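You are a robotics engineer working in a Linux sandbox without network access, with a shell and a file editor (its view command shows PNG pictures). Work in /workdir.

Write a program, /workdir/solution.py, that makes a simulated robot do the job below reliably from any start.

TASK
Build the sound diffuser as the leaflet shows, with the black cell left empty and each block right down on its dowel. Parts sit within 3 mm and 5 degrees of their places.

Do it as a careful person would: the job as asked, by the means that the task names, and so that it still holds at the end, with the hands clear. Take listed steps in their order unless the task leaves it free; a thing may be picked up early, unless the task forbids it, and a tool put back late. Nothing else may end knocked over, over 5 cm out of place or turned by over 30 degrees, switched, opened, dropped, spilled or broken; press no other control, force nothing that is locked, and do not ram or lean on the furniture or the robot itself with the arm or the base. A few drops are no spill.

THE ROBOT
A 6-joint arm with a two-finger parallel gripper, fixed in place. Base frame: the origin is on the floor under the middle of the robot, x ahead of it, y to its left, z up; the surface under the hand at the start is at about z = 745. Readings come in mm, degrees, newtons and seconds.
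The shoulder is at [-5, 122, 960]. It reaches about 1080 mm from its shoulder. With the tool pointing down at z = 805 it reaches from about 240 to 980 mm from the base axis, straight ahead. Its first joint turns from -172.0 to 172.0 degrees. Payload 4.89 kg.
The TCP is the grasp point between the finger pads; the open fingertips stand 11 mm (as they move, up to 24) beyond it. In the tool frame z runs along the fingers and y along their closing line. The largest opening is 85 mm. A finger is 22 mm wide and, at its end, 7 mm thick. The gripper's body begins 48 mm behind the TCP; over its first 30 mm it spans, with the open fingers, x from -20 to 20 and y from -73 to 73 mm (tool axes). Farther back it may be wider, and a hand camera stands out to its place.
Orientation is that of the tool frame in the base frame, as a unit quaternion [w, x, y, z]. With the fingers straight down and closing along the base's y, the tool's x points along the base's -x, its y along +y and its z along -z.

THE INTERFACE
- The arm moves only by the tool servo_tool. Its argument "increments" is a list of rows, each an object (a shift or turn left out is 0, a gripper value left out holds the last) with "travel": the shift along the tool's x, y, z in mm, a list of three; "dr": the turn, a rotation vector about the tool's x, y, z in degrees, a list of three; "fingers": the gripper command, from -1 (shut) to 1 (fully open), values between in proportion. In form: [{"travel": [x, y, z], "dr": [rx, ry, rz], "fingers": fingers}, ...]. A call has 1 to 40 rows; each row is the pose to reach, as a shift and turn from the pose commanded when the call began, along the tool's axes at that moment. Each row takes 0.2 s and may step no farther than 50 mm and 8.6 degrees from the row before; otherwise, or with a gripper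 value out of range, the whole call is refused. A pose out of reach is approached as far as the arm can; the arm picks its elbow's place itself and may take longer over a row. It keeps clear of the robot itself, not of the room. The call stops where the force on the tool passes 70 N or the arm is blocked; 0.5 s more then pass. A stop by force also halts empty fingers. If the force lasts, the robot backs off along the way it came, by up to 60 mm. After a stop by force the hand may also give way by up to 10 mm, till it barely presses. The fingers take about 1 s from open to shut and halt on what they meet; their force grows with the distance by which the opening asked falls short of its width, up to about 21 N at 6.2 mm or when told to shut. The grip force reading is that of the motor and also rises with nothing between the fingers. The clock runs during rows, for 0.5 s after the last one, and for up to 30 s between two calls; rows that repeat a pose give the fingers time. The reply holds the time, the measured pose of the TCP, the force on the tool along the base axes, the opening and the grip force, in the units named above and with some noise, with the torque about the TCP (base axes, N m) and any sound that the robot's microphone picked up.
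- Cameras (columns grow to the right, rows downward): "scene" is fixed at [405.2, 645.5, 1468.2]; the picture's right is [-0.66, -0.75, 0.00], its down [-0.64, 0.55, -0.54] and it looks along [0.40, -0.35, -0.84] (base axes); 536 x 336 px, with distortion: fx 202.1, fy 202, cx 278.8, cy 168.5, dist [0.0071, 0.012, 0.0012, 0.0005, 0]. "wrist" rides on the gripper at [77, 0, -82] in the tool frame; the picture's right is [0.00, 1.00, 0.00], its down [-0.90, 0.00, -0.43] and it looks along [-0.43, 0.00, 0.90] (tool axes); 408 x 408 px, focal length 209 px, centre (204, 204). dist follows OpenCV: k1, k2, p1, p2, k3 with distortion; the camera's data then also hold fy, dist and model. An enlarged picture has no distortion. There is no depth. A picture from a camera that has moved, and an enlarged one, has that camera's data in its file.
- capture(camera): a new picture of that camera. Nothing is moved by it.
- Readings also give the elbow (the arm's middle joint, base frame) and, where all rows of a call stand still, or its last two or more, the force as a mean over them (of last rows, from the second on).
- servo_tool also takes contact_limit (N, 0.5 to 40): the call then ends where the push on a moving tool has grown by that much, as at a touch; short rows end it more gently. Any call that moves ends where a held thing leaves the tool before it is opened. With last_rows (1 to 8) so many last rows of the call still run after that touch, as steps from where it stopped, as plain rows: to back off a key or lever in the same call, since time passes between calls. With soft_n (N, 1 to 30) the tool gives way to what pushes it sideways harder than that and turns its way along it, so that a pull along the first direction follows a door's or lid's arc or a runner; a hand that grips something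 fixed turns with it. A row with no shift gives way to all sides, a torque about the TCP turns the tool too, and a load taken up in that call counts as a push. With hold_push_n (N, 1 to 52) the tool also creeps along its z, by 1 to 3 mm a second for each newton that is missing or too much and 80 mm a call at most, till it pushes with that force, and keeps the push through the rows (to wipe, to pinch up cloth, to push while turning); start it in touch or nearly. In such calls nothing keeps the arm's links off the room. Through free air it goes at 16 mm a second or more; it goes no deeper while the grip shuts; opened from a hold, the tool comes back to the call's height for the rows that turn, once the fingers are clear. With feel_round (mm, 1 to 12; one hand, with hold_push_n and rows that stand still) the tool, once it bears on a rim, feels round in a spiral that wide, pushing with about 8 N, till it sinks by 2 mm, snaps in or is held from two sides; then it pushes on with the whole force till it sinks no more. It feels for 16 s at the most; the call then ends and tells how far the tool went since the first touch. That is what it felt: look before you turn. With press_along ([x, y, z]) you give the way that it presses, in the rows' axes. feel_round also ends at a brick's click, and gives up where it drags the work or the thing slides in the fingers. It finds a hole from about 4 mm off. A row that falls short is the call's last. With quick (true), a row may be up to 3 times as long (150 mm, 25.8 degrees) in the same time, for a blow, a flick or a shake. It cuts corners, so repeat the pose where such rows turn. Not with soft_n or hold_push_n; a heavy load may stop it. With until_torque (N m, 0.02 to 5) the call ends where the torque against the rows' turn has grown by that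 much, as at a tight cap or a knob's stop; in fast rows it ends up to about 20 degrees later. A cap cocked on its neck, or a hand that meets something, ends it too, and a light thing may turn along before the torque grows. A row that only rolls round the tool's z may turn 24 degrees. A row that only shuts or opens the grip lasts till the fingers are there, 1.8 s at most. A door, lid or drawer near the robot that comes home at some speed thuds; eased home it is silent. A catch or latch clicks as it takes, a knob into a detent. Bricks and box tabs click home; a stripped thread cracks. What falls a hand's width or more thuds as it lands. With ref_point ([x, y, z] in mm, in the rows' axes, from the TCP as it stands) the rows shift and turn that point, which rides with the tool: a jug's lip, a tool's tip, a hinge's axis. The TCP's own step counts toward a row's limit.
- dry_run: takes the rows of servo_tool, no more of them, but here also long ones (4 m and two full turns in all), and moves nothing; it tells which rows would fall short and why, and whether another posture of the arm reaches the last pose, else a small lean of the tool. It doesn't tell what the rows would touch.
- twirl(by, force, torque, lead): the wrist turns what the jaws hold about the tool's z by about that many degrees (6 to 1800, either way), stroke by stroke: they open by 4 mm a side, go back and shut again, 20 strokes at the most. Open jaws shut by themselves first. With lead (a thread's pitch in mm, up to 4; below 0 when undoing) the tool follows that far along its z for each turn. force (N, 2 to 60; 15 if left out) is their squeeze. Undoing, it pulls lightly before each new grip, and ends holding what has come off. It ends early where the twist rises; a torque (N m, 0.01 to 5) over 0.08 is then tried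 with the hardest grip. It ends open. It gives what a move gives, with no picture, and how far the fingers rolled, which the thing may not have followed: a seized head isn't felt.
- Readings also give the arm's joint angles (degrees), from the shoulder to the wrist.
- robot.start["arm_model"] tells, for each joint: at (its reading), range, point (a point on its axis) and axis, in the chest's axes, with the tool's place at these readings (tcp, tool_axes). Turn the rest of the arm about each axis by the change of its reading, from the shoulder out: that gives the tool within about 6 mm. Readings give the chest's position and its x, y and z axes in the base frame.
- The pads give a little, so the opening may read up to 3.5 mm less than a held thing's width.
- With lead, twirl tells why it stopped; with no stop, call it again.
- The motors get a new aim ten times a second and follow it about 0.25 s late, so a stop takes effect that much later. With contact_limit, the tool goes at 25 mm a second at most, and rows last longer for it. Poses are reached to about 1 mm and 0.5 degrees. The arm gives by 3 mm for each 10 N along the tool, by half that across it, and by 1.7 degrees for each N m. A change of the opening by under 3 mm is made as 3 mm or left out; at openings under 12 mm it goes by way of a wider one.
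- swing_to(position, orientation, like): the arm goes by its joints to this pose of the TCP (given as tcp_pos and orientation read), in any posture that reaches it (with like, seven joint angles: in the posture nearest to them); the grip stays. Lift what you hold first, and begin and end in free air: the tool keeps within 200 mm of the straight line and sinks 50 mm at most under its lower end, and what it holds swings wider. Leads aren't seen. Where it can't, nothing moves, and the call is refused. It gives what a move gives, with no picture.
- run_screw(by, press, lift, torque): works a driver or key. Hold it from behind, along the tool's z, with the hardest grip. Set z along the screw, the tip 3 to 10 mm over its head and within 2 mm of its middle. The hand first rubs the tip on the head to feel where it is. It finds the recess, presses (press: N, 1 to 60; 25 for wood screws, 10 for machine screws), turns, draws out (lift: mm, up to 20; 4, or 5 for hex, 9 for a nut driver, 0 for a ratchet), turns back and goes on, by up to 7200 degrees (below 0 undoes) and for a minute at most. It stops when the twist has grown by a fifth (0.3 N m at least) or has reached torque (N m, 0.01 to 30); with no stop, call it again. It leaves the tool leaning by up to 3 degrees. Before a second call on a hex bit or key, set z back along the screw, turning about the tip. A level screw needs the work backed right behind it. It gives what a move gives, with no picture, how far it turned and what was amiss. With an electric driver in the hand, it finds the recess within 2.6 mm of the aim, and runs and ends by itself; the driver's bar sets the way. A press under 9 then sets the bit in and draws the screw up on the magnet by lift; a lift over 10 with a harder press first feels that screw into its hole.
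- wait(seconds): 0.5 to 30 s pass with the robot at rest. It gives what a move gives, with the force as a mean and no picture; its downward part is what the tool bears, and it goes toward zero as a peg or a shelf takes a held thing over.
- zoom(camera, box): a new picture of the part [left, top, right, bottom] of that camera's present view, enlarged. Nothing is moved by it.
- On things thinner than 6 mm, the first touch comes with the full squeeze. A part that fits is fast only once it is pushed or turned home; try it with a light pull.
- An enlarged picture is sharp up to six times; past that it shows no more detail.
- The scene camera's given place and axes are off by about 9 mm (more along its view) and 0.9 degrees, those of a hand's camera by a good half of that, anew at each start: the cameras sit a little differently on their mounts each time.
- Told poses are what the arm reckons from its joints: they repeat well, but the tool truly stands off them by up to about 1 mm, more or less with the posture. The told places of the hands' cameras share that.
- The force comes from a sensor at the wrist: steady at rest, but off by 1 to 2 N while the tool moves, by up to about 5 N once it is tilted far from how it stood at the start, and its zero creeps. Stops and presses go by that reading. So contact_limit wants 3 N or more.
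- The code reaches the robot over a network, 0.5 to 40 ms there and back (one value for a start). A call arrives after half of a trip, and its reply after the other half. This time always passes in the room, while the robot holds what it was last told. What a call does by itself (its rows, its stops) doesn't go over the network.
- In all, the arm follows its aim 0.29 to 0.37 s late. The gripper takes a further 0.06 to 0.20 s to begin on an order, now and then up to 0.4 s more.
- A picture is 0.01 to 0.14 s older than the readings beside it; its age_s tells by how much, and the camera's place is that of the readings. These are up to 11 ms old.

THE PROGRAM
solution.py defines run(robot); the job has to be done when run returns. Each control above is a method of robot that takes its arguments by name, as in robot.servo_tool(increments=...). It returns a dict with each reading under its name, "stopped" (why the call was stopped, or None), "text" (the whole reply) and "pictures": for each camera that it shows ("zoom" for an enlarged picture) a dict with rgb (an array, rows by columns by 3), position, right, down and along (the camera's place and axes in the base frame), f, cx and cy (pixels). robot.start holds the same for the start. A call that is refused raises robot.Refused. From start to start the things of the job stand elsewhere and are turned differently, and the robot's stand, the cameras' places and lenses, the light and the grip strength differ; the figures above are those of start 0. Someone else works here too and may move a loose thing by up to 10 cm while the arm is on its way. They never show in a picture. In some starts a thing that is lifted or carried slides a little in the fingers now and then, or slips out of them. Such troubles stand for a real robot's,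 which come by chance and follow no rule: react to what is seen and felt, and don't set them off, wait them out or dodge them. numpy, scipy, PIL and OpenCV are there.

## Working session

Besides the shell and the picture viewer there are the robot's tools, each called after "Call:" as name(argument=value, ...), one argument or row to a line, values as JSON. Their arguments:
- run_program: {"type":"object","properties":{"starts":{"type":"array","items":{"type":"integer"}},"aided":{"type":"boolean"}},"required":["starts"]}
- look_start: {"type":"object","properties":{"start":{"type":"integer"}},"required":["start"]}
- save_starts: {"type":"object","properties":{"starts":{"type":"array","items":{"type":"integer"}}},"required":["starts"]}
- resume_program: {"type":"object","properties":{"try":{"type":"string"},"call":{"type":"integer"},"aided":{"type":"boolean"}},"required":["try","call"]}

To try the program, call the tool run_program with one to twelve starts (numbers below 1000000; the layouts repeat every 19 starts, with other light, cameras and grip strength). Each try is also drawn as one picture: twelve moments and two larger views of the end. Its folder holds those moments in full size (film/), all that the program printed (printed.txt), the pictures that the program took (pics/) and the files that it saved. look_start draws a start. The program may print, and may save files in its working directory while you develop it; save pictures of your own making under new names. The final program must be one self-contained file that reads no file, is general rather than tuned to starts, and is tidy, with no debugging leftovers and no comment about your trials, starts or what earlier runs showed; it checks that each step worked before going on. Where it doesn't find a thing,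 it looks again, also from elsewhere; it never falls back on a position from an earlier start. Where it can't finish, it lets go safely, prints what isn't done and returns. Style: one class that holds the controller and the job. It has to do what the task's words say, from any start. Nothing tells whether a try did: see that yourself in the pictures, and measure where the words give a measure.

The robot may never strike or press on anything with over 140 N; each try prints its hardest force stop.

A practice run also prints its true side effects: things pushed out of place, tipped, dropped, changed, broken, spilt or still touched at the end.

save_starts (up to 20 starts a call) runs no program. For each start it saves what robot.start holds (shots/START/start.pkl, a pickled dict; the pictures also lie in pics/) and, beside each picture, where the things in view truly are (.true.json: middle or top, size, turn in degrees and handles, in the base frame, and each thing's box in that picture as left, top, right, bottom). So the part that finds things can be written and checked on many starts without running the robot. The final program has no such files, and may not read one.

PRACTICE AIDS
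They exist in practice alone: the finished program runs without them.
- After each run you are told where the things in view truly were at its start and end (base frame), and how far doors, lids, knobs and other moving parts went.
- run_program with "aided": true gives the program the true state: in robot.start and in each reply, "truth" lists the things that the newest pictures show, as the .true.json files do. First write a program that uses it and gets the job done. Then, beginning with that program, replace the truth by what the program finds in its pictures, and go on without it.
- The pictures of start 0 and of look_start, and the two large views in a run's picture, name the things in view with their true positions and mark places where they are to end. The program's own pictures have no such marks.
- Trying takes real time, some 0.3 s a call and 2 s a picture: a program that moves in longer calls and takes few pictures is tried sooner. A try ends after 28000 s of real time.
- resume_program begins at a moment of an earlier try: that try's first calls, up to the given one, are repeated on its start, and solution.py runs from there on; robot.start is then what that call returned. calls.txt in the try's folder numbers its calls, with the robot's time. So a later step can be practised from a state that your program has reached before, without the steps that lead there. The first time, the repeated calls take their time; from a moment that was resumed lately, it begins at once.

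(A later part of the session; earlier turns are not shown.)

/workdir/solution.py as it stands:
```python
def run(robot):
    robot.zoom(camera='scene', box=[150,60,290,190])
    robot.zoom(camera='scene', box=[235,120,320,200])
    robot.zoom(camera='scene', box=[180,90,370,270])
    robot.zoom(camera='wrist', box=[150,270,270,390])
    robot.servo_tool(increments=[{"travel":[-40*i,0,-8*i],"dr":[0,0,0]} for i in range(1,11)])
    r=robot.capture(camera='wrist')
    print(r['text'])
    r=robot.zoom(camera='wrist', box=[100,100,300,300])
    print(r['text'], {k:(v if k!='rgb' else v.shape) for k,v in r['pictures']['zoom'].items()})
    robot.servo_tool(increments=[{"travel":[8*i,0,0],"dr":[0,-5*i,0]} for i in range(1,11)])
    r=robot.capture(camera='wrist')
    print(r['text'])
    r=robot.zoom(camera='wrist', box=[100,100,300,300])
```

View /workdir/pics/m.png

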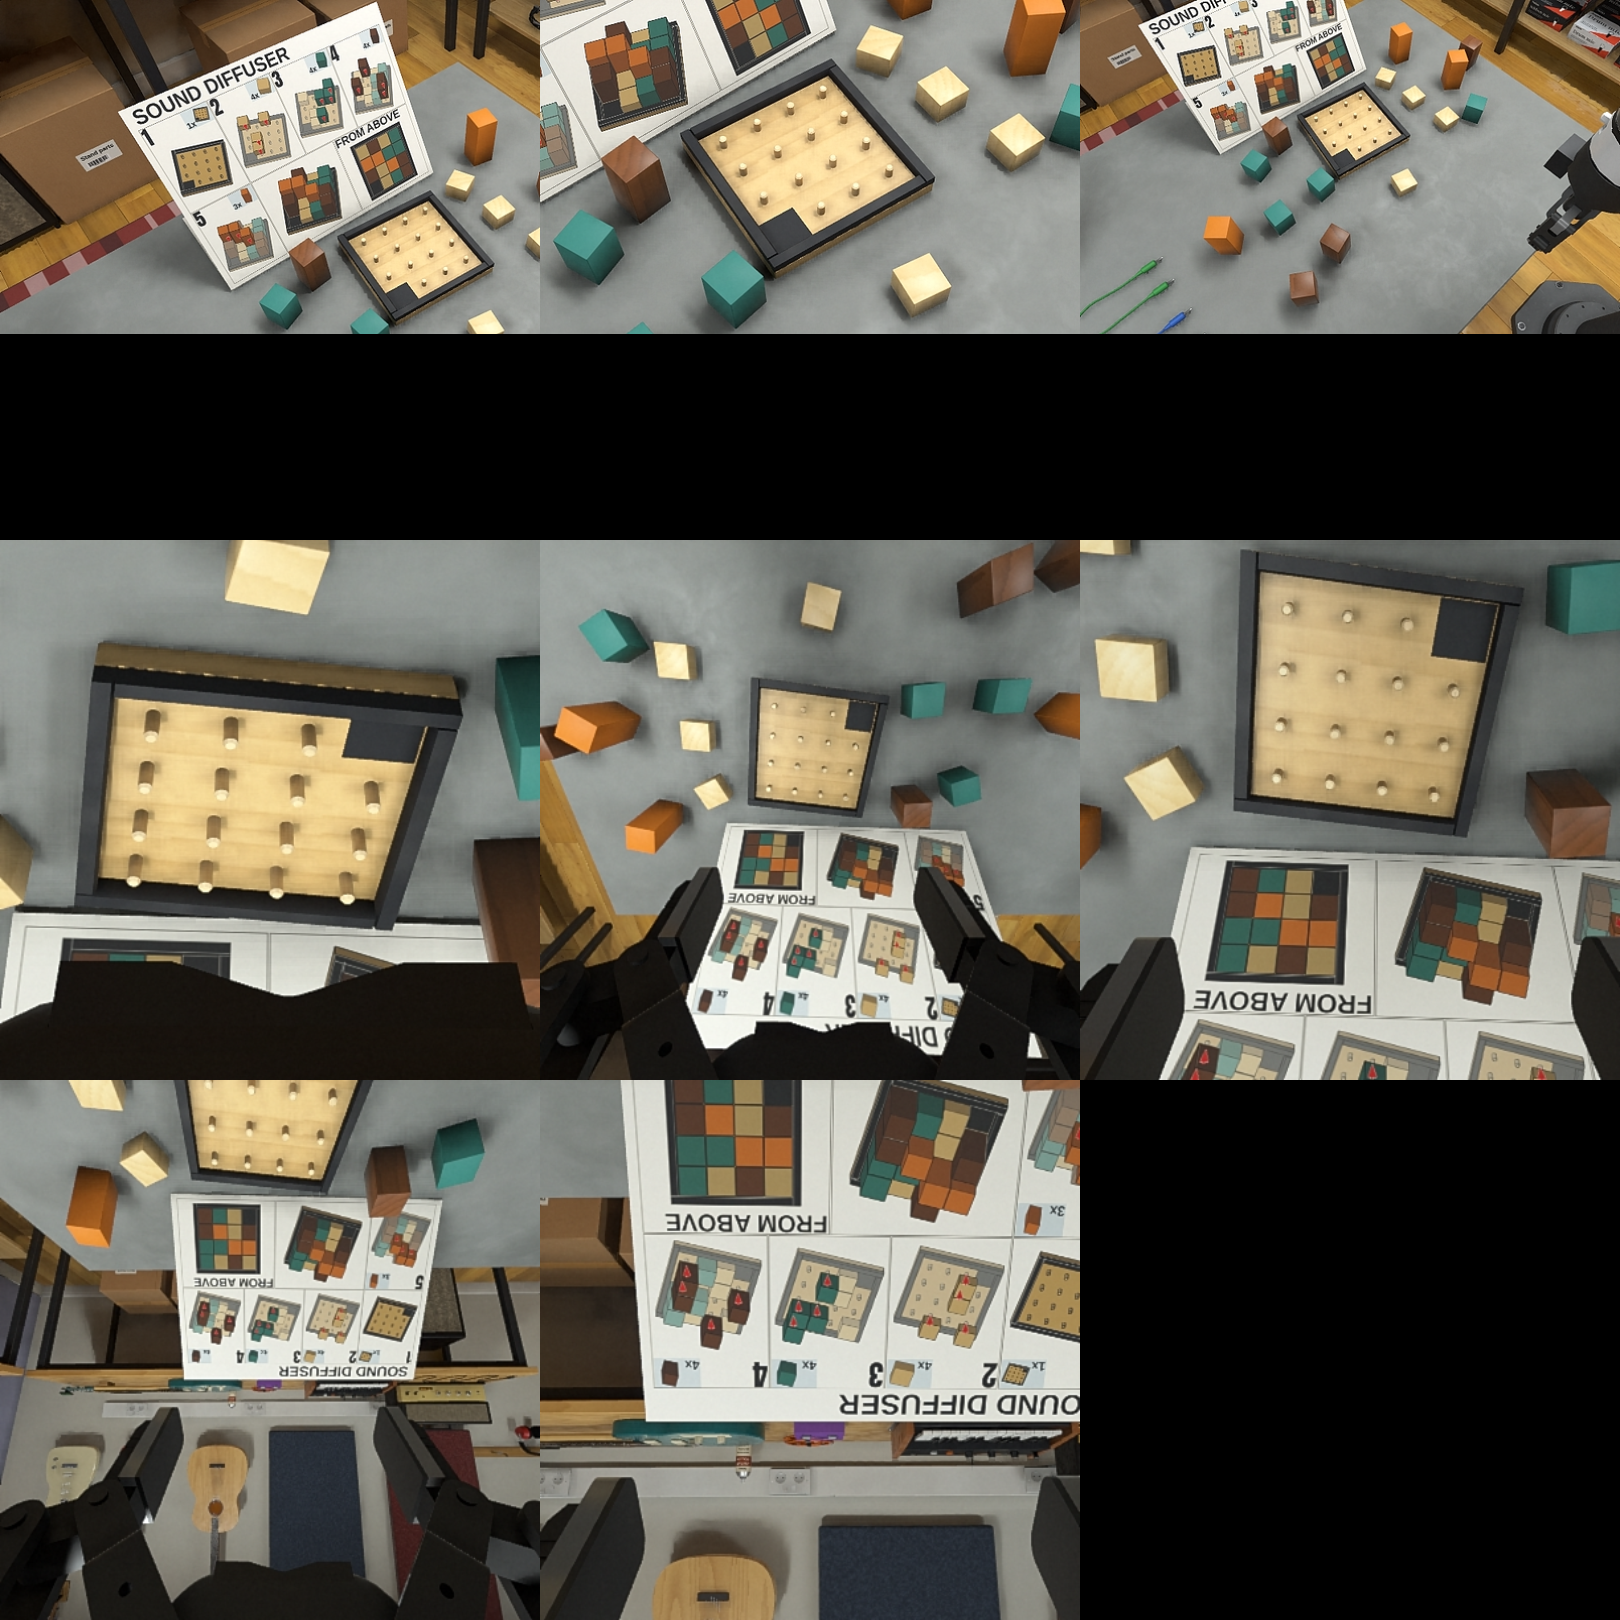

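```bash
cd /workdir; cat > summ2.py <<'E'
import json,pickle,numpy as np
for s in range(19):
    th={}
    for c in ('scene','wrist'):
        for t in json.load(open(f'shots/{s}/pics/000_{c}.true.json'))['things']:
            th[(t['name'],tuple(t['centre']))]=t
    th=list(th.values())
    b=[t for t in th if 'board' in t['name']][0]
    r=lambda t:int(np.hypot(t['centre'][0]-60,t['centre'][1]))
    print(s,'board r',r(b),[(t['name'].split()[0],r(t)) for t in th if r(t)>880 and 'block' in t['name']], 'max from board',int(max(np.hypot(t['centre'][0]-b['centre'][0],t['centre'][1]-b['centre'][1]) for t in th)),'min',int(min(np.hypot(t['centre'][0]-b['centre'][0],t['centre'][1]-b['centre'][1]) for t in th if t is not b)))
E
python3 summ2.py; python3 -c "import scipy,cv2,numpy;print(scipy.__version__,cv2.__version__,numpy.__version__)"; python3 -c "import mujoco" ; python3 -c "import matplotlib"
```

```text
0 board r 814 [('long', 951), ('medium', 882), ('medium', 967), ('longest', 968)] max from board 371 min 166
1 board r 575 [] max from board 359 min 144
2 board r 745 [('long', 891), ('medium', 946), ('long', 892)] max from board 437 min 143
3 board r 729 [('medium', 965), ('longest', 992)] max from board 410 min 162
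4 board r 639 [] max from board 323 min 158
5 board r 707 [('medium', 948), ('long', 940)] max from board 349 min 170
6 board r 672 [] max from board 371 min 160
7 board r 760 [('medium', 901), ('longest', 945)] max from board 366 min 143
8 board r 591 [('medium', 891), ('longest', 959)] max from board 403 min 172
9 board r 640 [('medium', 896), ('longest', 915)] max from board 347 min 145
10 board r 680 [('medium', 885), ('longest', 883)] max from board 404 min 147
11 board r 659 [('medium', 918), ('longest', 910)] max from board 421 min 146
12 board r 738 [] max from board 377 min 148
13 board r 672 [] max from board 372 min 141
14 board r 687 [('medium', 891), ('medium', 1007), ('longest', 1013)] max from board 369 min 152
15 board r 660 [('long', 923), ('long', 952)] max from board 380 min 155
16 board r 682 [('short', 881), ('medium', 912), ('long', 911)] max from board 406 min 155
17 board r 711 [('medium', 881), ('longest', 928)] max from board 379 min 161
18 board r 645 [('medium', 891)] max from board 388 min 136
1.16.1 4.12.0 2.3.5Traceback (most recent call last):
  File "<string>", line 1, in <module>
    import matplotlib
ModuleNotFoundError: No module named 'matplotlib'
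```

```bash
mkdir -p /workdir/dev; cd /workdir; cat > dev/base.py <<'E'
import numpy as np, cv2, pickle
from scipy.spatial.transform import Rotation as Rot

def rotz(a):
    return Rot.from_euler('z', a, degrees=True).as_matrix()
def tool_axes(heading, lean=0.0):
    return rotz(heading) @ Rot.from_euler('y', -lean, degrees=True).as_matrix() @ np.diag([-1., 1., -1.])
class B:
    def __init__(s, robot):
        s.robot = robot; s.note(robot.start)
    def note(s, r):
        s.r = r
        if 'tcp_pos' in r:
            s.p = np.array(r['tcp_pos'], float); w,x,y,z = r['orientation']
            s.R = Rot.from_quat([x,y,z,w]).as_matrix()
            s.q = np.array(r['joint angles'])
        return r
    def move(s, p, R=None, fingers=None, step=35., turn=7., **kw):
        R = s.R if R is None else R
        d = s.R.T @ (np.asarray(p, float) - s.p)
        rv = Rot.from_matrix(s.R.T @ R).as_rotvec(degrees=True)
        n = int(max(1, np.ceil(np.linalg.norm(d)/step), np.ceil(np.linalg.norm(rv)/turn)))
        rows = [{'travel': (d*i/n).tolist(), 'dr': (rv*i/n).tolist()} for i in range(1, n+1)]
        if fingers is not None:
            for r in rows: r['fingers'] = fingers
        rows.append(rows[-1])
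        r = s.note(s.robot.servo_tool(increments=rows, **kw))
        print('move', np.round(p,1), '->', s.p, 'rot err', np.round(Rot.from_matrix(s.R.T@R).as_rotvec(degrees=True),2), r['stopped'], r['force'], r['finger_gap'], r['grasp_force'], r['t'])
        return r
    def zoom_at(s, P, half):
        Rm = s.R; c = s.p + Rm @ np.array([77.3,0,-81.6])
        A = np.array([[0,1,0],[-.902,0,-.4317],[-.4317,0,.902]]) @ Rm.T
        v = A @ (np.asarray(P)-c); u = 204+208.6*v[:2]/v[2]; h = 208.6*half/v[2]
        u = np.clip(u, h, 408-h)
        return s.robot.zoom(camera='wrist', box=[float(u[0]-h),float(u[1]-h),float(u[0]+h),float(u[1]+h)])
E
cat dev/base.py > solution.py; cat >> solution.py <<'E'
def run(robot):
    b = B(robot)
    print(robot.start['truth'][:2] if isinstance(robot.start['truth'],list) else robot.start['truth'])
    bd = [t for t in robot.start['truth'] if 'board' in t['name']][0]
    c = np.array(bd['centre'])
    h0 = np.degrees(np.arctan2(c[1], c[0]-60))-12
    b.move([b.p[0],b.p[1],1100])
    b.move([c[0],c[1],1100], tool_axes(h0))
    r = robot.capture(camera='wrist'); print(r.keys()); print([t for t in r['truth'] if 'block' not in t['name']])
    for dh, z, lean, back in [(0,930,0,0),(0,930,20,60),(0,930,-20,-40),(80,930,0,0),(160,930,0,0),(80,1000,0,0),(0,1000,0,0),(-80,930,0,0),(-160,930,0,0)]:
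        R = tool_axes(h0+dh, lean)
        d = rotz(h0+dh)[:,0]
        b.move([c[0]-back*d[0],c[1]-back*d[1],z], R)
        r = b.zoom_at(c, 135)
    b.move([c[0],c[1],1000], tool_axes(h0-80))
    b.move([c[0],c[1],1000], tool_axes(h0))
    for z,lean,sx in [(1000,30,0),(950,45,-50),(1100,20,0)]:
        b.move([c[0]+sx,c[1],z], tool_axes(h0,lean))
        r = robot.capture(camera='wrist'); print([t for t in r['truth'] if 'leaf' in t['name']])
        L = [t for t in r['truth'] if 'leaf' in t['name']][0]
        b.zoom_at(L['centre'], 230)
E
```

```text
(no output)
```

Call:
run_program(
  starts=[1,20],
  aided=true,
)

```text
start 1: the program crashed; ended at 39 s after 25 calls; force stops 0; side effects: none; picture: runs/004_start1/film.png
truly, at the start (base frame, mm): diffuser board middle [571.0, 265.0, 759.0], turned 1.0 degrees; short diffuser block middle [553.0, 408.0, 760.0], turned 65.0 degrees; short diffuser block middle [577.0, 119.0, 760.0], turned -87.0 degrees; medium diffuser block middle [704.0, 424.0, 771.0], turned -73.0 degrees; short diffuser block middle [684.0, 100.0, 760.0], turned -90.0 degrees; long diffuser block middle [744.0, 361.0, 782.0], turned -93.0 degrees; short diffuser block middle [751.0, 121.0, 760.0], turned -104.0 degrees; long diffuser block middle [575.0, 497.0, 782.0], turned -107.0 degrees; medium diffuser block middle [522.0, 60.0, 771.0], turned 178.0 degrees; medium diffuser block middle [649.0, 522.0, 771.0], turned -102.0 degrees; longest diffuser block middle [668.0, -10.0, 793.0], turned -107.0 degrees; medium diffuser block middle [725.0, 514.0, 771.0], turned -81.0 degrees; longest diffuser block middle [626.0, 56.0, 793.0], turned -88.0 degrees; long diffuser block middle [554.0, 593.0, 782.0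], turned -68.0 degrees; long diffuser block middle [573.0, -6.0, 782.0], turned 15.0 degrees; longest diffuser block middle [663.0, 613.0, 793.0], turned -59.0 degrees
truly, at the end (base frame, mm): diffuser board middle [571.0, 265.0, 759.0], turned 1.0 degrees; short diffuser block middle [553.0, 408.0, 760.0], turned 65.0 degrees; short diffuser block middle [577.0, 119.0, 760.0], turned -87.0 degrees; medium diffuser block middle [704.0, 424.0, 771.0], turned -73.0 degrees; short diffuser block middle [684.0, 100.0, 760.0], turned -90.0 degrees; long diffuser block middle [744.0, 361.0, 782.0], turned -93.0 degrees; short diffuser block middle [751.0, 121.0, 760.0], turned -104.0 degrees; long diffuser block middle [575.0, 497.0, 782.0], turned -107.0 degrees; medium diffuser block middle [522.0, 60.0, 771.0], turned 178.0 degrees; medium diffuser block middle [649.0, 522.0, 771.0], turned -102.0 degrees; medium diffuser block middle [725.0, 514.0, 771.0], turned -81.0 degrees; longest diffuser block middle [626.0, 56.0, 793.0], turned -88.0 degrees; long diffuser block middle [554.0, 593.0, 782.0], turned -68.0 degrees; long diffuser block middle [573.0, -6.0, 782.0], turned 15.0 degrees; longest diffuser block middle [663.0, 613.0, 793.0], turned -59.0 degrees; leaflet middle [905.0, 312.0, 878.0], turned -87.0 degrees
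[{'name': 'diffuser board', 'centre': [571.0, 265.0, 759.0], 'size': [189.0, 189.0, 29.0], 'yaw': 1.0, 'tilt': 0, 'foot_top_z': [745.0, 774.0]}, {'name': 'short diffuser block', 'centre': [553.0, 408.0, 760.0], 'size': [40.0, 40.0, 30.0], 'yaw': 65.0, 'tilt': 0, 'foot_top_z': [745.0, 775.0]}]
move [ 264.5  482.5 1100. ] -> [ 264.3  482.5 1100.1] rot err [0. 0. 0.] None [0.3, 0.3, 0.0] 85.1 0.1 1.1
move [ 571.  265. 1100.] -> [ 571.4  265.1 1099.8] rot err [ 0.14 -0.21  0.22] None [-0.3, 0.4, 0.2] 85.1 0.0 4.2
dict_keys(['stopped', 'text', 'taken', 'truth', 'pictures'])
[{'name': 'diffuser board', 'centre': [571.0, 265.0, 759.0], 'size': [189.0, 189.0, 29.0], 'yaw': 1.0, 'tilt': 0, 'foot_top_z': [745.0, 774.0]}]
move [571. 265. 930.] -> [570.9 264.7 929.7] rot err [-0.26  0.2  -0.35] None [0.7, 0.2, 0.2] 85.1 0.0 6.2
move [513.2 249.1 930. ] -> [513.6 249.2 930.8] rot err [0.32 0.03 0.05] None [0.7, 0.0, 0.6] 85.1 0.1 7.8
move [609.6 275.6 930. ] -> [609.2 275.4 929.1] rot err [-0.18 -0.26  0.09] None [-0.6, 0.0, -0.2] 85.1 0.2 9.9
move [571. 265. 930.] -> [570.9 264.9 929.9] rot err [-0.15 -0.33  0.02] None [0.4, 0.5, 0.2] 85.1 0.0 13.3
move [571. 265. 930.] -> [571.4 265.3 930.2] rot err [-0.34  0.13 -0.23] None [0.1, -0.1, 0.3] 85.1 0.1 16.6
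move [ 571.  265. 1000.] -> [ 570.7  264.9 1000.4] rot err [-0.32 -0.18  0.02] None [0.3, 0.2, -0.1] 85.1 0.1 20.0
move [ 571.  265. 1000.] -> [ 570.7  264.8 1000.3] rot err [ 0.13 -0.1   0.1 ] None [0.1, 0.0, 0.3] 85.1 0.0 23.3
move [571. 265. 930.] -> [571.5 265.1 929.7] rot err [-0.22 -0.13 -0.25] None [-0.1, -0.1, 0.4] 85.1 0.0 26.7
move [571. 265. 930.] -> [571.4 264.9 929.5] rot err [-0.11 -0.03  0.34] None [0.2, 0.1, 0.3] 85.1 0.1 30.0
move [ 571.  265. 1000.] -> [ 570.2  265.1 1000.5] rot err [0.16 0.04 0.01] None [0.1, 0.0, -0.5] 85.1 0.0 33.4
move [ 571.  265. 1000.] -> [570.8 265.4 999.5] rot err [ 0.1   0.13 -0.35] None [-0.7, 0.2, 0.3] 85.1 0.0 36.7
move [ 571.  265. 1000.] -> [ 571.4  265.2 1000.3] rot err [-0.01 -0.42  0.05] None [0.6, 0.0, 1.1] 85.1 0.1 38.6
[]
Traceback (most recent call last):
  File "solution.py", line 55, in run
    L = [t for t in r['truth'] if 'leaf' in t['name']][0]
        ~~~~~~~~~~~~~~~~~~~~~~~~~~~~~~~~~~~~~~~~~~~~~~^^^
IndexError: list index out of range

start 20: the program crashed; ended at 38 s after 25 calls; force stops 0; side effects: none; picture: runs/004_start20/film.png
truly, at the start (base frame, mm): diffuser board middle [571.0, 265.0, 759.0], turned 1.0 degrees; short diffuser block middle [553.0, 408.0, 760.0], turned 65.0 degrees; short diffuser block middle [577.0, 119.0, 760.0], turned -87.0 degrees; medium diffuser block middle [704.0, 424.0, 771.0], turned -73.0 degrees; short diffuser block middle [684.0, 100.0, 760.0], turned -90.0 degrees; long diffuser block middle [744.0, 361.0, 782.0], turned -93.0 degrees; short diffuser block middle [751.0, 121.0, 760.0], turned -104.0 degrees; long diffuser block middle [575.0, 497.0, 782.0], turned -107.0 degrees; medium diffuser block middle [522.0, 60.0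, 771.0], turned 178.0 degrees; medium diffuser block middle [649.0, 522.0, 771.0], turned -102.0 degrees; longest diffuser block middle [668.0, -10.0, 793.0], turned -107.0 degrees; medium diffuser block middle [725.0, 514.0, 771.0], turned -81.0 degrees; longest diffuser block middle [626.0, 56.0, 793.0], turned -88.0 degrees; long diffuser block middle [554.0, 593.0, 782.0], turned -68.0 degrees; long diffuser block middle [573.0, -6.0, 782.0], turned 15.0 degrees; longest diffuser block middle [663.0, 613.0, 793.0], turned -59.0 degrees
truly, at the end (base frame, mm): diffuser board middle [571.0, 265.0, 759.0], turned 1.0 degrees; short diffuser block middle [553.0, 408.0, 760.0], turned 65.0 degrees; short diffuser block middle [577.0, 119.0, 760.0], turned -87.0 degrees; medium diffuser block middle [704.0, 424.0, 771.0], turned -73.0 degrees; short diffuser block middle [684.0, 100.0, 760.0], turned -90.0 degrees; long diffuser block middle [744.0, 361.0, 782.0], turned -93.0 degrees; short diffuser block middle [751.0, 121.0, 760.0], turned -104.0 degrees; long diffuser block middle [575.0, 497.0, 782.0], turned -107.0 degrees; medium diffuser block middle [522.0, 60.0, 771.0], turned 178.0 degrees; medium diffuser block middle [649.0, 522.0, 771.0], turned -102.0 degrees; longest diffuser block middle [668.0, -10.0, 793.0], turned -107.0 degrees; medium diffuser block middle [725.0, 514.0, 771.0], turned -81.0 degrees; longest diffuser block middle [626.0, 56.0, 793.0], turned -88.0 degrees; long diffuser block middle [554.0, 593.0, 782.0], turned -68.0 degrees; long diffuser block middle [573.0, -6.0, 782.0], turned 15.0 degrees; longest diffuser block middle [663.0, 613.0, 793.0], turned -59.0 degrees
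name': 'diffuser board', 'centre': [571.0, 265.0, 759.0], 'size': [189.0, 189.0, 29.0], 'yaw': 1.0, 'tilt': 0, 'foot_top_z': [745.0, 774.0]}, {'name': 'short diffuser block', 'centre': [553.0, 408.0, 760.0], 'size': [40.0, 40.0, 30.0], 'yaw': 65.0, 'tilt': 0, 'foot_top_z': [745.0, 775.0]}]
move [ 552.5  -96.1 1100. ] -> [ 552.6  -95.8 1100.6] rot err [0.   0.11 0.  ] None [0.0, 0.4, 0.2] 85.3 0.1 1.1
move [ 571.  265. 1100.] -> [ 571.   265.2 1098.9] rot err [-0.02  0.11 -0.24] None [0.3, -0.7, 0.0] 85.3 0.0 4.2
dict_keys(['stopped', 'text', 'taken', 'truth', 'pictures'])
[{'name': 'diffuser board', 'centre': [571.0, 265.0, 759.0], 'size': [189.0, 189.0, 29.0], 'yaw': 1.0, 'tilt': 0, 'foot_top_z': [745.0, 774.0]}]
move [571. 265. 930.] -> [569.8 264.7 930.6] rot err [ 0.13 -0.1   0.22] None [0.2, 0.3, 0.5] 85.3 0.0 6.1
move [513.2 249.1 930. ] -> [513.4 249.2 930.2] rot err [-0.16 -0.27 -0.23] None [0.3, -0.3, 0.3] 85.3 0.0 7.6
move [609.6 275.6 930. ] -> [609.2 275.6 929.9] rot err [-0.02  0.13  0.22] None [1.0, 0.6, 0.1] 85.3 0.1 9.7
move [571. 265. 930.] -> [571.  264.6 930.2] rot err [-0.24 -0.09  0.18] None [0.7, 0.4, 0.5] 85.3 0.1 13.0
move [571. 265. 930.] -> [571.2 265.5 930.2] rot err [-0.12 -0.11  0.  ] None [0.6, -0.2, -0.1] 85.3 0.1 16.3
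move [ 571.  265. 1000.] -> [571.6 265.  999.8] rot err [ 0.25 -0.07 -0.31] None [0.0, 0.2, -0.1] 85.3 0.0 19.6
move [ 571.  265. 1000.] -> [570.5 265.2 999.9] rot err [ 0.13 -0.1   0.22] None [0.1, 0.1, 0.1] 85.3 0.0 22.9
move [571. 265. 930.] -> [571.4 265.2 930.2] rot err [-0.19  0.12 -0.09] None [-0.2, 0.1, 0.8] 85.3 0.0 26.2
move [571. 265. 930.] -> [571.2 265.  929.8] rot err [-0.07 -0.14 -0.03] None [-0.5, -0.6, 0.3] 85.3 0.0 29.5
move [ 571.  265. 1000.] -> [ 571.   264.9 1000.3] rot err [0.32 0.07 0.17] None [-0.2, 0.3, -0.8] 85.3 0.2 32.9
move [ 571.  265. 1000.] -> [ 570.9  264.8 1000. ] rot err [ 0.02 -0.11  0.1 ] None [-0.1, 0.2, -0.1] 85.3 0.1 36.1
move [ 571.  265. 1000.] -> [570.5 264.6 999.9] rot err [-0.05 -0.06  0.08] None [-1.1, -0.4, -0.1] 85.3 0.0 38.0
[]
Traceback (most recent call last):
  File "solution.py", line 55, in run
    L = [t for t in r['truth'] if 'leaf' in t['name']][0]
        ~~~~~~~~~~~~~~~~~~~~~~~~~~~~~~~~~~~~~~~~~~~~~~^^^
IndexError: list index out of range
```

```bash
cd /workdir; cat > dev/mont.py <<'E'
import sys,cv2,numpy as np
def mont(ims,cols,size,out='/workdir/pics/m.png'):
    r=[]
    for i in ims:
        if isinstance(i,str): i=cv2.imread(i)
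        s=min(size/i.shape[0],size/i.shape[1]); i=cv2.resize(i,None,fx=s,fy=s,interpolation=cv2.INTER_AREA if s<1 else cv2.INTER_CUBIC); r.append(i)
    H=max(i.shape[0] for i in r); W=max(i.shape[1] for i in r)
    r=[cv2.copyMakeBorder(i,0,H-i.shape[0],0,W-i.shape[1],0) for i in r]
    while len(r)%cols: r.append(r[0]*0)
    cv2.imwrite(out,np.vstack([np.hstack(r[k*cols:k*cols+cols]) for k in range(len(r)//cols)]))
if __name__=='__main__': mont(sys.argv[3:],int(sys.argv[1]),int(sys.argv[2]))
E
ls runs/004_start1/pics/*.png | tr '\n' ' '; python3 dev/mont.py 3 408 runs/004_start1/pics/{003_wrist,005_zoom,007_zoom}.png $(ls runs/004_start1/pics/*wrist.png | tail -1) $(ls runs/004_start20/pics/*zoom.png | head -1) $(ls runs/004_start20/pics/*wrist.png | tail -1)
```

```text
runs/004_start1/pics/000_scene.png runs/004_start1/pics/000_wrist.png runs/004_start1/pics/003_wrist.png runs/004_start1/pics/006_zoom.png runs/004_start1/pics/008_zoom.png runs/004_start1/pics/010_zoom.png runs/004_start1/pics/013_zoom.png runs/004_start1/pics/015_zoom.png runs/004_start1/pics/018_zoom.png runs/004_start1/pics/020_zoom.png runs/004_start1/pics/023_zoom.png runs/004_start1/pics/025_zoom.png runs/004_start1/pics/031_wrist.png [ WARN:0@0.012] global loadsave.cpp:275 findDecoder imread_('runs/004_start1/pics/005_zoom.png'): can't open/read file: check file path/integrity
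Traceback (most recent call last):
  File "/workdir/dev/mont.py", line 11, in <module>
    if __name__=='__main__': mont(sys.argv[3:],int(sys.argv[1]),int(sys.argv[2]))
                             ~~~~^^^^^^^^^^^^^^^^^^^^^^^^^^^^^^^^^^^^^^^^^^^^^^^^
  File "/workdir/dev/mont.py", line 6, in mont
    s=min(size/i.shape[0],size/i.shape[1]); i=cv2.resize(i,None,fx=s,fy=s,interpolation=cv2.INTER_AREA if s<1 else cv2.INTER_CUBIC); r.append(i)
               ^^^^^^^
AttributeError: 'NoneType' object has no attribute 'shape'
```

```bash
cd /workdir; python3 dev/mont.py 3 450 runs/004_start1/pics/{003_wrist,006_zoom,031_wrist}.png $(ls runs/004_start20/pics/*zoom.png | head -2) $(ls runs/004_start20/pics/*wrist.png | tail -1); cat runs/004_start20/pics/006_zoom.json
```

```text
{"position": [496.2, 243.8, 1012.0], "right": [-0.2718, 0.9624, 0.0001], "down": [0.869, 0.2454, 0.4296], "along": [0.4134, 0.1169, -0.903], "f": 396.7, "cx": 204.6, "cy": 261.8, "age_s": 0.027}
```

View /workdir/pics/m.png

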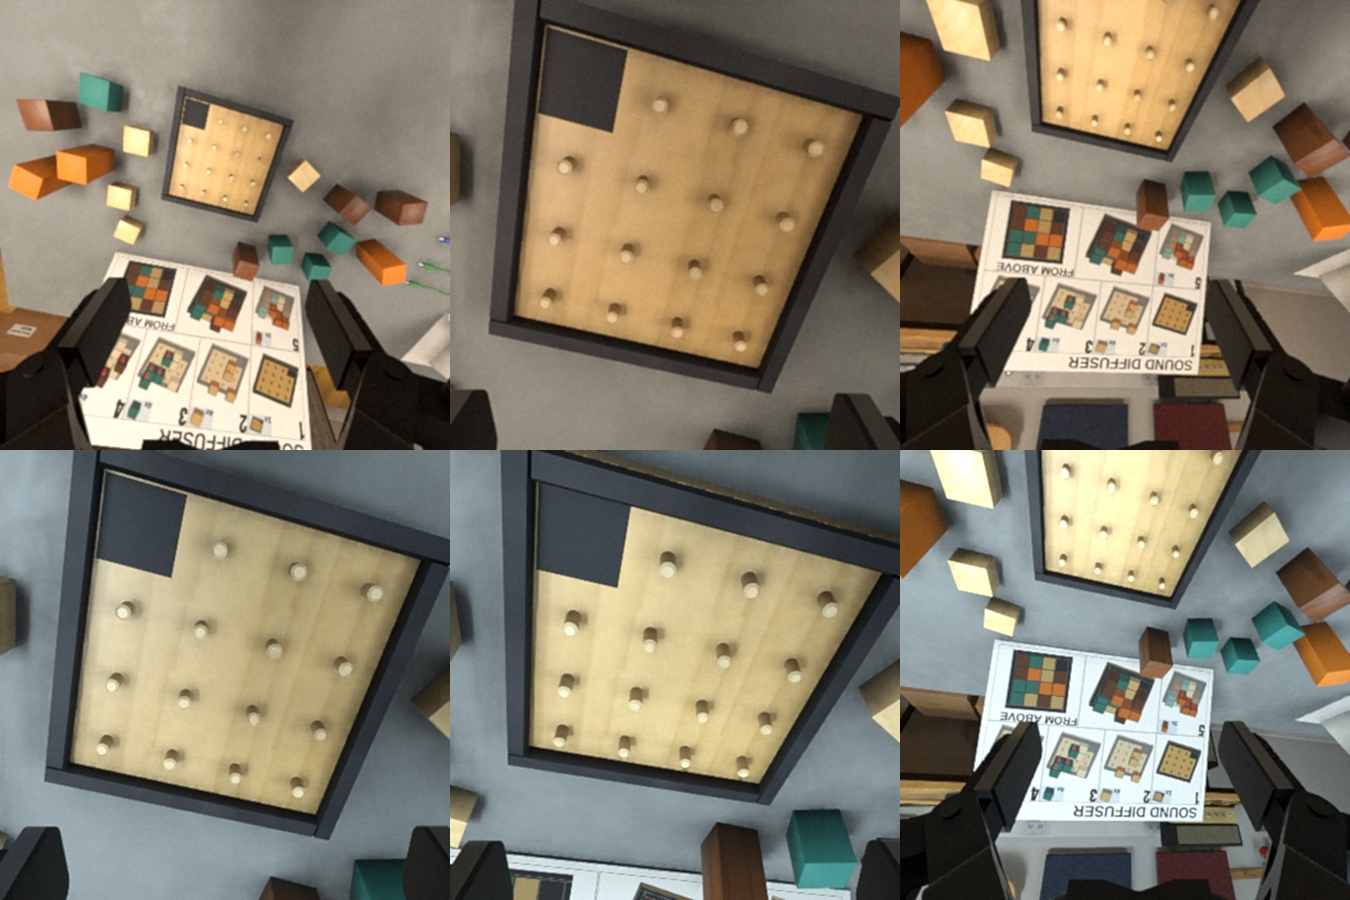

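```bash
cd /workdir; cat > dev/geom.py <<'E'
import sys,glob,json,numpy as np,cv2
from scipy.spatial.transform import Rotation as Rot
from scipy.optimize import least_squares
from scipy.ndimage import map_coordinates as mc
def load(f):
    d=json.load(open(f[:-4]+'.json')); d['rgb']=cv2.imread(f)[:,:,::-1].copy(); return d
def proj(d,P,m):
    A=np.array([d['right'],d['down'],d['along']]); v=(P-np.array(d['position']))@A.T
    v=(v-m[:3])@Rot.from_rotvec(m[3:6],degrees=True).as_matrix()
    return v[...,:2]/v[...,2:]*d['f']*(1+m[6])+[d['cx']-.5,d['cy']-.5]
def world(b,L):
    R=Rot.from_euler('z',b[2],degrees=True).as_matrix(); return L@R.T+[b[0],b[1],0]
names='x y yaw inner outer zplate ztop pitch zdowel blk zblk'.split()
def feats(b,cam):
    inn,out,zp,zt,pitch,zd,blk,zb=b[3:]
    R=Rot.from_euler('z',b[2],degrees=True).as_matrix(); c=(cam-[b[0],b[1],0])@R
    P=[];T=[];K=[]
    for k in range(4):
        n=np.array([np.cos(k*np.pi/2),np.sin(k*np.pi/2),0]); t=np.array([-n[1],n[0],0])
        for s in np.linspace(-78,78,27):
            P.append(n*inn+t*s+[0,0,zp]);T.append(t);K.append(c@n<78)
            P.append(n*inn+t*s+[0,0,zt]);T.append(t);K.append(c@n>90)
            P.append(n*out+t*s+[0,0,zt]);T.append(t);K.append(c@n<90)
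    for s in np.linspace(47,75,8):
        P.append([BX*blk,BY*s,zp]);T.append([0,1,0]);K.append(True)
        P.append([BX*s,BY*blk,zp]);T.append([1,0,0]);K.append(True)
    return np.array(P,float),np.array(T,float),np.array(K)
def dow(b):
    return np.array([[(i-1.5)*b[7],(j-1.5)*b[7],b[8]] for i in range(4) for j in range(4) if (i,j)!=(1.5+1.5*BX,1.5+1.5*BY)])
BX,BY=-1,-1
ds=[load(f) for f in sorted(glob.glob(sys.argv[1]+'/pics/*zoom.png'))][:9]
b=np.array([571,265,1,84,94.5,757,774,42,771,43,757.5]); m=np.zeros(7)
for it,rng in enumerate([16,10,6,4,3,3,2.5]):
    obs=[]
    for d in ds:
        g=cv2.GaussianBlur(d['rgb'].astype(np.float32).mean(2),(0,0),.7)
        P,T,K=feats(b,np.array(d['position'])); u=proj(d,world(b,P),m); t=proj(d,world(b,P+T),m)-u; t/=np.linalg.norm(t,axis=1)[:,None]; n=t[:,::-1]*[1,-1]
        s=np.arange(-rng,rng+.01,.1); X=u[:,None]+n[:,None]*s[None,:,None]
        pr=mc(g,[X[...,1],X[...,0]],order=3,mode='nearest'); gr=np.abs(np.gradient(pr,axis=1))*10
        j=gr.argmax(1); ok=K&(gr.max(1)>6)&(j>0)&(j<len(s)-1)&(u>3).all(1)&(u<404).all(1)
        e=X[np.arange(len(j)),j]
        D=dow(b); ud=proj(d,world(b,D),m); de=ud.copy(); dok=np.zeros(15,bool)
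        if it>=2:
            a=np.linspace(0,2*np.pi,24,endpoint=False); C=np.stack([np.cos(a),np.sin(a),0*a],1)
            o=np.stack(np.meshgrid(*[np.arange(-rng,rng+.01,.2)]*2),-1).reshape(-1,2)
            for i in range(15):
                if not((ud[i]>12).all() and (ud[i]<396).all()): continue
                f=lambda r:(lambda X:mc(g,[X[...,1],X[...,0]],order=1).mean(1))(proj(d,world(b,D[i]+C*r),m)[None]+o[:,None])
                de[i]=ud[i]+o[(f(3.2)-f(4.6)).argmax()]; dok[i]=True
        obs.append((ok,e,n,dok,de))
    def res(x):
        bb,mm=x[:11],x[11:18]; r=[]
        for k,(d,(ok,e,n,dok,de)) in enumerate(zip(ds,obs)):
            sh=x[18+3*k:21+3*k]
            P,_,_=feats(bb,np.array(d['position'])); r.append(((proj(d,world(bb,P)+sh,mm)-e)*n).sum(1)[ok])
            r.append((proj(d,world(bb,dow(bb))+sh,mm)-de)[dok].ravel())
        return np.concatenate(r+[(bb-b)*(.01 if it>1 else np.r_[0,0,0,[5]*8]),mm*[.01,.01,.01,.1,.1,.1,1e4],x[18:]*8])
    x=least_squares(res,np.r_[b,m,np.zeros(27)],loss='soft_l1',f_scale=.5); b,m=x.x[:11],x.x[11:18]
    if it>4: print(dict(zip(names,b.round(2).tolist())),m.round(3),np.median(abs(x.fun)).round(3))
print(x.x[18:].reshape(-1,3).round(2).T)
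for k in (1,3):
    d=ds[k]; im=cv2.resize(d['rgb'][:,:,::-1],None,fx=2,fy=2); P,T,K=feats(b,np.array(d['position']))
    for u in proj(d,world(b,np.vstack([P[K],dow(b)])),m): cv2.circle(im,tuple(np.round((u*2+.5)).astype(int)),1,(0,0,255),-1)
    cv2.imwrite(f'pics/g{k}.png',im)
E
python3 dev/geom.py runs/004_start1; python3 dev/geom.py runs/004_start20
```

```text
{'x': 569.79, 'y': 263.97, 'yaw': 1.47, 'inner': 82.48, 'outer': 94.28, 'zplate': 760.03, 'ztop': 769.21, 'pitch': 40.85, 'zdowel': 772.11, 'blk': 41.73, 'zblk': 757.5} [ 2.133 -3.304  7.517 -0.266  0.139 -0.688 -0.   ] 0.121
{'x': 569.81, 'y': 263.97, 'yaw': 1.51, 'inner': 82.48, 'outer': 94.27, 'zplate': 760.17, 'ztop': 769.37, 'pitch': 40.86, 'zdowel': 772.17, 'blk': 41.74, 'zblk': 757.5} [ 2.138 -3.342  7.389 -0.284  0.145 -0.727 -0.   ] 0.114
[[ 0.12 -0.06 -0.01  0.17 -0.08 -0.19  0.01  0.01  0.03]
 [ 0.05  0.13 -0.09  0.    0.03 -0.01 -0.13  0.01 -0.01]
 [-0.01 -0.13  0.16 -0.02 -0.04  0.   -0.01  0.02  0.11]]
{'x': 571.28, 'y': 264.48, 'yaw': 1.39, 'inner': 82.44, 'outer': 94.3, 'zplate': 760.44, 'ztop': 769.77, 'pitch': 40.87, 'zdowel': 772.4, 'blk': 41.69, 'zblk': 757.5} [-3.317  0.827  8.001 -0.112  0.276  0.151 -0.   ] 0.102
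{'x': 571.27, 'y': 264.48, 'yaw': 1.38, 'inner': 82.44, 'outer': 94.3, 'zplate': 760.39, 'ztop': 769.71, 'pitch': 40.86, 'zdowel': 772.43, 'blk': 41.69, 'zblk': 757.5} [-3.331  0.857  8.054 -0.103  0.277  0.162 -0.   ] 0.102
[[ 0.13 -0.23 -0.05 -0.01 -0.11  0.03 -0.04  0.3   0.1 ]
 [-0.03 -0.02 -0.05  0.21  0.08  0.   -0.03  0.1  -0.12]
 [-0.04  0.37  0.02 -0.06  0.05 -0.01 -0.01  0.06 -0.23]]
```

```bash
cd /workdir; cat dev/base.py > solution.py; cat >> solution.py <<'E'
import sys
def run(robot):
    sys.stdout=open('log.txt','w')
    b = B(robot)
    c = np.array([571,264.5,0]); yaw=1.4
    b.move([b.p[0],b.p[1],1100])
    b.move([450,265,850], tool_axes(0), fingers=-1)
    for k in range(4):
        b.note(robot.servo_tool(increments=[{'travel':[0,0,0]}]*2)); print('zero',b.p,b.r['orientation'])
    for k in range(4):
        b.note(robot.servo_tool(increments=[{'travel':[0.3,0,0]}]*2)); print('0.3',b.p,b.r['orientation'])
    for k in range(3):
        b.note(robot.servo_tool(increments=[{'dr':[0,0.2,0]}]*2)); print('rot',b.p,b.r['orientation'])
    def touch(P,z0,z1,name):
        b.move([P[0],P[1],850], tool_axes(yaw)); b.move([P[0],P[1],z0]); 
        r=b.move([P[0],P[1],z1],step=2,contact_limit=4); print(name, r['text'].replace('\n',' | ')); b.move([P[0],P[1],850])
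    touch([450,265],780,760,'table')
    touch(c+rotz(yaw)@[-61.5,-61.5,0],800,775,'black')
    touch(c+rotz(yaw)@[0,0,0],800,775,'plate')
    touch(c+rotz(yaw)@[-88.5,0,0],805,785,'frame')
    touch(c+rotz(yaw)@[20.5,20.5,0],808,785,'dowel')
    b.move([553,408,880], tool_axes(65-90), fingers=0.4)
    robot.capture(camera='wrist')
    b.move([553,408,786])
    robot.capture(camera='wrist')
    b.move(b.p, fingers=-1)
    b.move([553,408,880])
    robot.capture(camera='wrist')
    b.zoom_at(b.p-[0,0,20],45)
    P=c+rotz(yaw)@[20.5,20.5,0]
    b.move([P[0],P[1],860], tool_axes(yaw))
    robot.capture(camera='wrist')
    b.move([P[0],P[1],820], tool_axes(yaw))
    r=robot.capture(camera='wrist'); print([t for t in r['truth'] if t['centre'][2]>780 and 'short' in t['name']])
    r=b.move([P[0],P[1],790],step=1.5,contact_limit=6); print(r['text'].replace('\n',' | '))
    r=robot.capture(camera='wrist'); print([t for t in r['truth'] if 'short' in t['name']])
    r=b.move([P[0],P[1],790],step=1.5,contact_limit=20); print(r['text'].replace('\n',' | '))
    b.move(b.p, fingers=0.3)
    b.move(b.p+[0,0,60])
    r=robot.capture(camera='wrist'); print([t for t in r['truth'] if 'short' in t['name'] or 'board' in t['name']])
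    robot.zoom(camera='scene', box=[230,170,320,230])
    sys.stdout.close(); sys.stdout=sys.__stdout__
E
```

```text
(no output)
```

Call:
run_program(
  starts=[1],
  aided=true,
)

```text
start 1: the program ran to its end; ended at 68 s after 52 calls; force stops 0; side effects: none; picture: runs/005_start1/film.png
truly, at the start (base frame, mm): diffuser board middle [571.0, 265.0, 759.0], turned 1.0 degrees; short diffuser block middle [553.0, 408.0, 760.0], turned 65.0 degrees; short diffuser block middle [577.0, 119.0, 760.0], turned -87.0 degrees; medium diffuser block middle [704.0, 424.0, 771.0], turned -73.0 degrees; short diffuser block middle [684.0, 100.0, 760.0], turned -90.0 degrees; long diffuser block middle [744.0, 361.0, 782.0], turned -93.0 degrees; short diffuser block middle [751.0, 121.0, 760.0], turned -104.0 degrees; long diffuser block middle [575.0, 497.0, 782.0], turned -107.0 degrees; medium diffuser block middle [522.0, 60.0, 771.0], turned 178.0 degrees; medium diffuser block middle [649.0, 522.0, 771.0], turned -102.0 degrees; longest diffuser block middle [668.0, -10.0, 793.0], turned -107.0 degrees; medium diffuser block middle [725.0, 514.0, 771.0], turned -81.0 degrees; longest diffuser block middle [626.0, 56.0, 793.0], turned -88.0 degrees; long diffuser block middle [554.0, 593.0, 782.0], turned -68.0 degrees; long diffuser block middle [573.0, -6.0, 782.0], turned 15.0 degrees; longest diffuser block middle [663.0, 613.0, 793.0], turned -59.0 degrees
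truly, at the end (base frame, mm): diffuser board middle [571.0, 265.0, 759.0], turned 1.0 degrees; short diffuser block middle [590.0, 286.0, 775.0], turned 91.0 degrees; short diffuser block middle [577.0, 119.0, 760.0], turned -87.0 degrees; medium diffuser block middle [704.0, 424.0, 771.0], turned -73.0 degrees; short diffuser block middle [684.0, 100.0, 760.0], turned -90.0 degrees; long diffuser block middle [744.0, 361.0, 782.0], turned -93.0 degrees; short diffuser block middle [751.0, 121.0, 760.0], turned -104.0 degrees; long diffuser block middle [575.0, 497.0, 782.0], turned -107.0 degrees; medium diffuser block middle [522.0, 60.0, 771.0], turned 178.0 degrees; medium diffuser block middle [649.0, 522.0, 771.0], turned -102.0 degrees; medium diffuser block middle [725.0, 514.0, 771.0], turned -81.0 degrees; longest diffuser block middle [626.0, 56.0, 793.0], turned -88.0 degrees; long diffuser block middle [554.0, 593.0, 782.0], turned -68.0 degrees; long diffuser block middle [573.0, -6.0, 782.0], turned 15.0 degrees; longest diffuser block middle [663.0, 613.0, 793.0], turned -59.0 degrees; leaflet middle [905.0, 312.0, 878.0], turned -87.0 degrees
```

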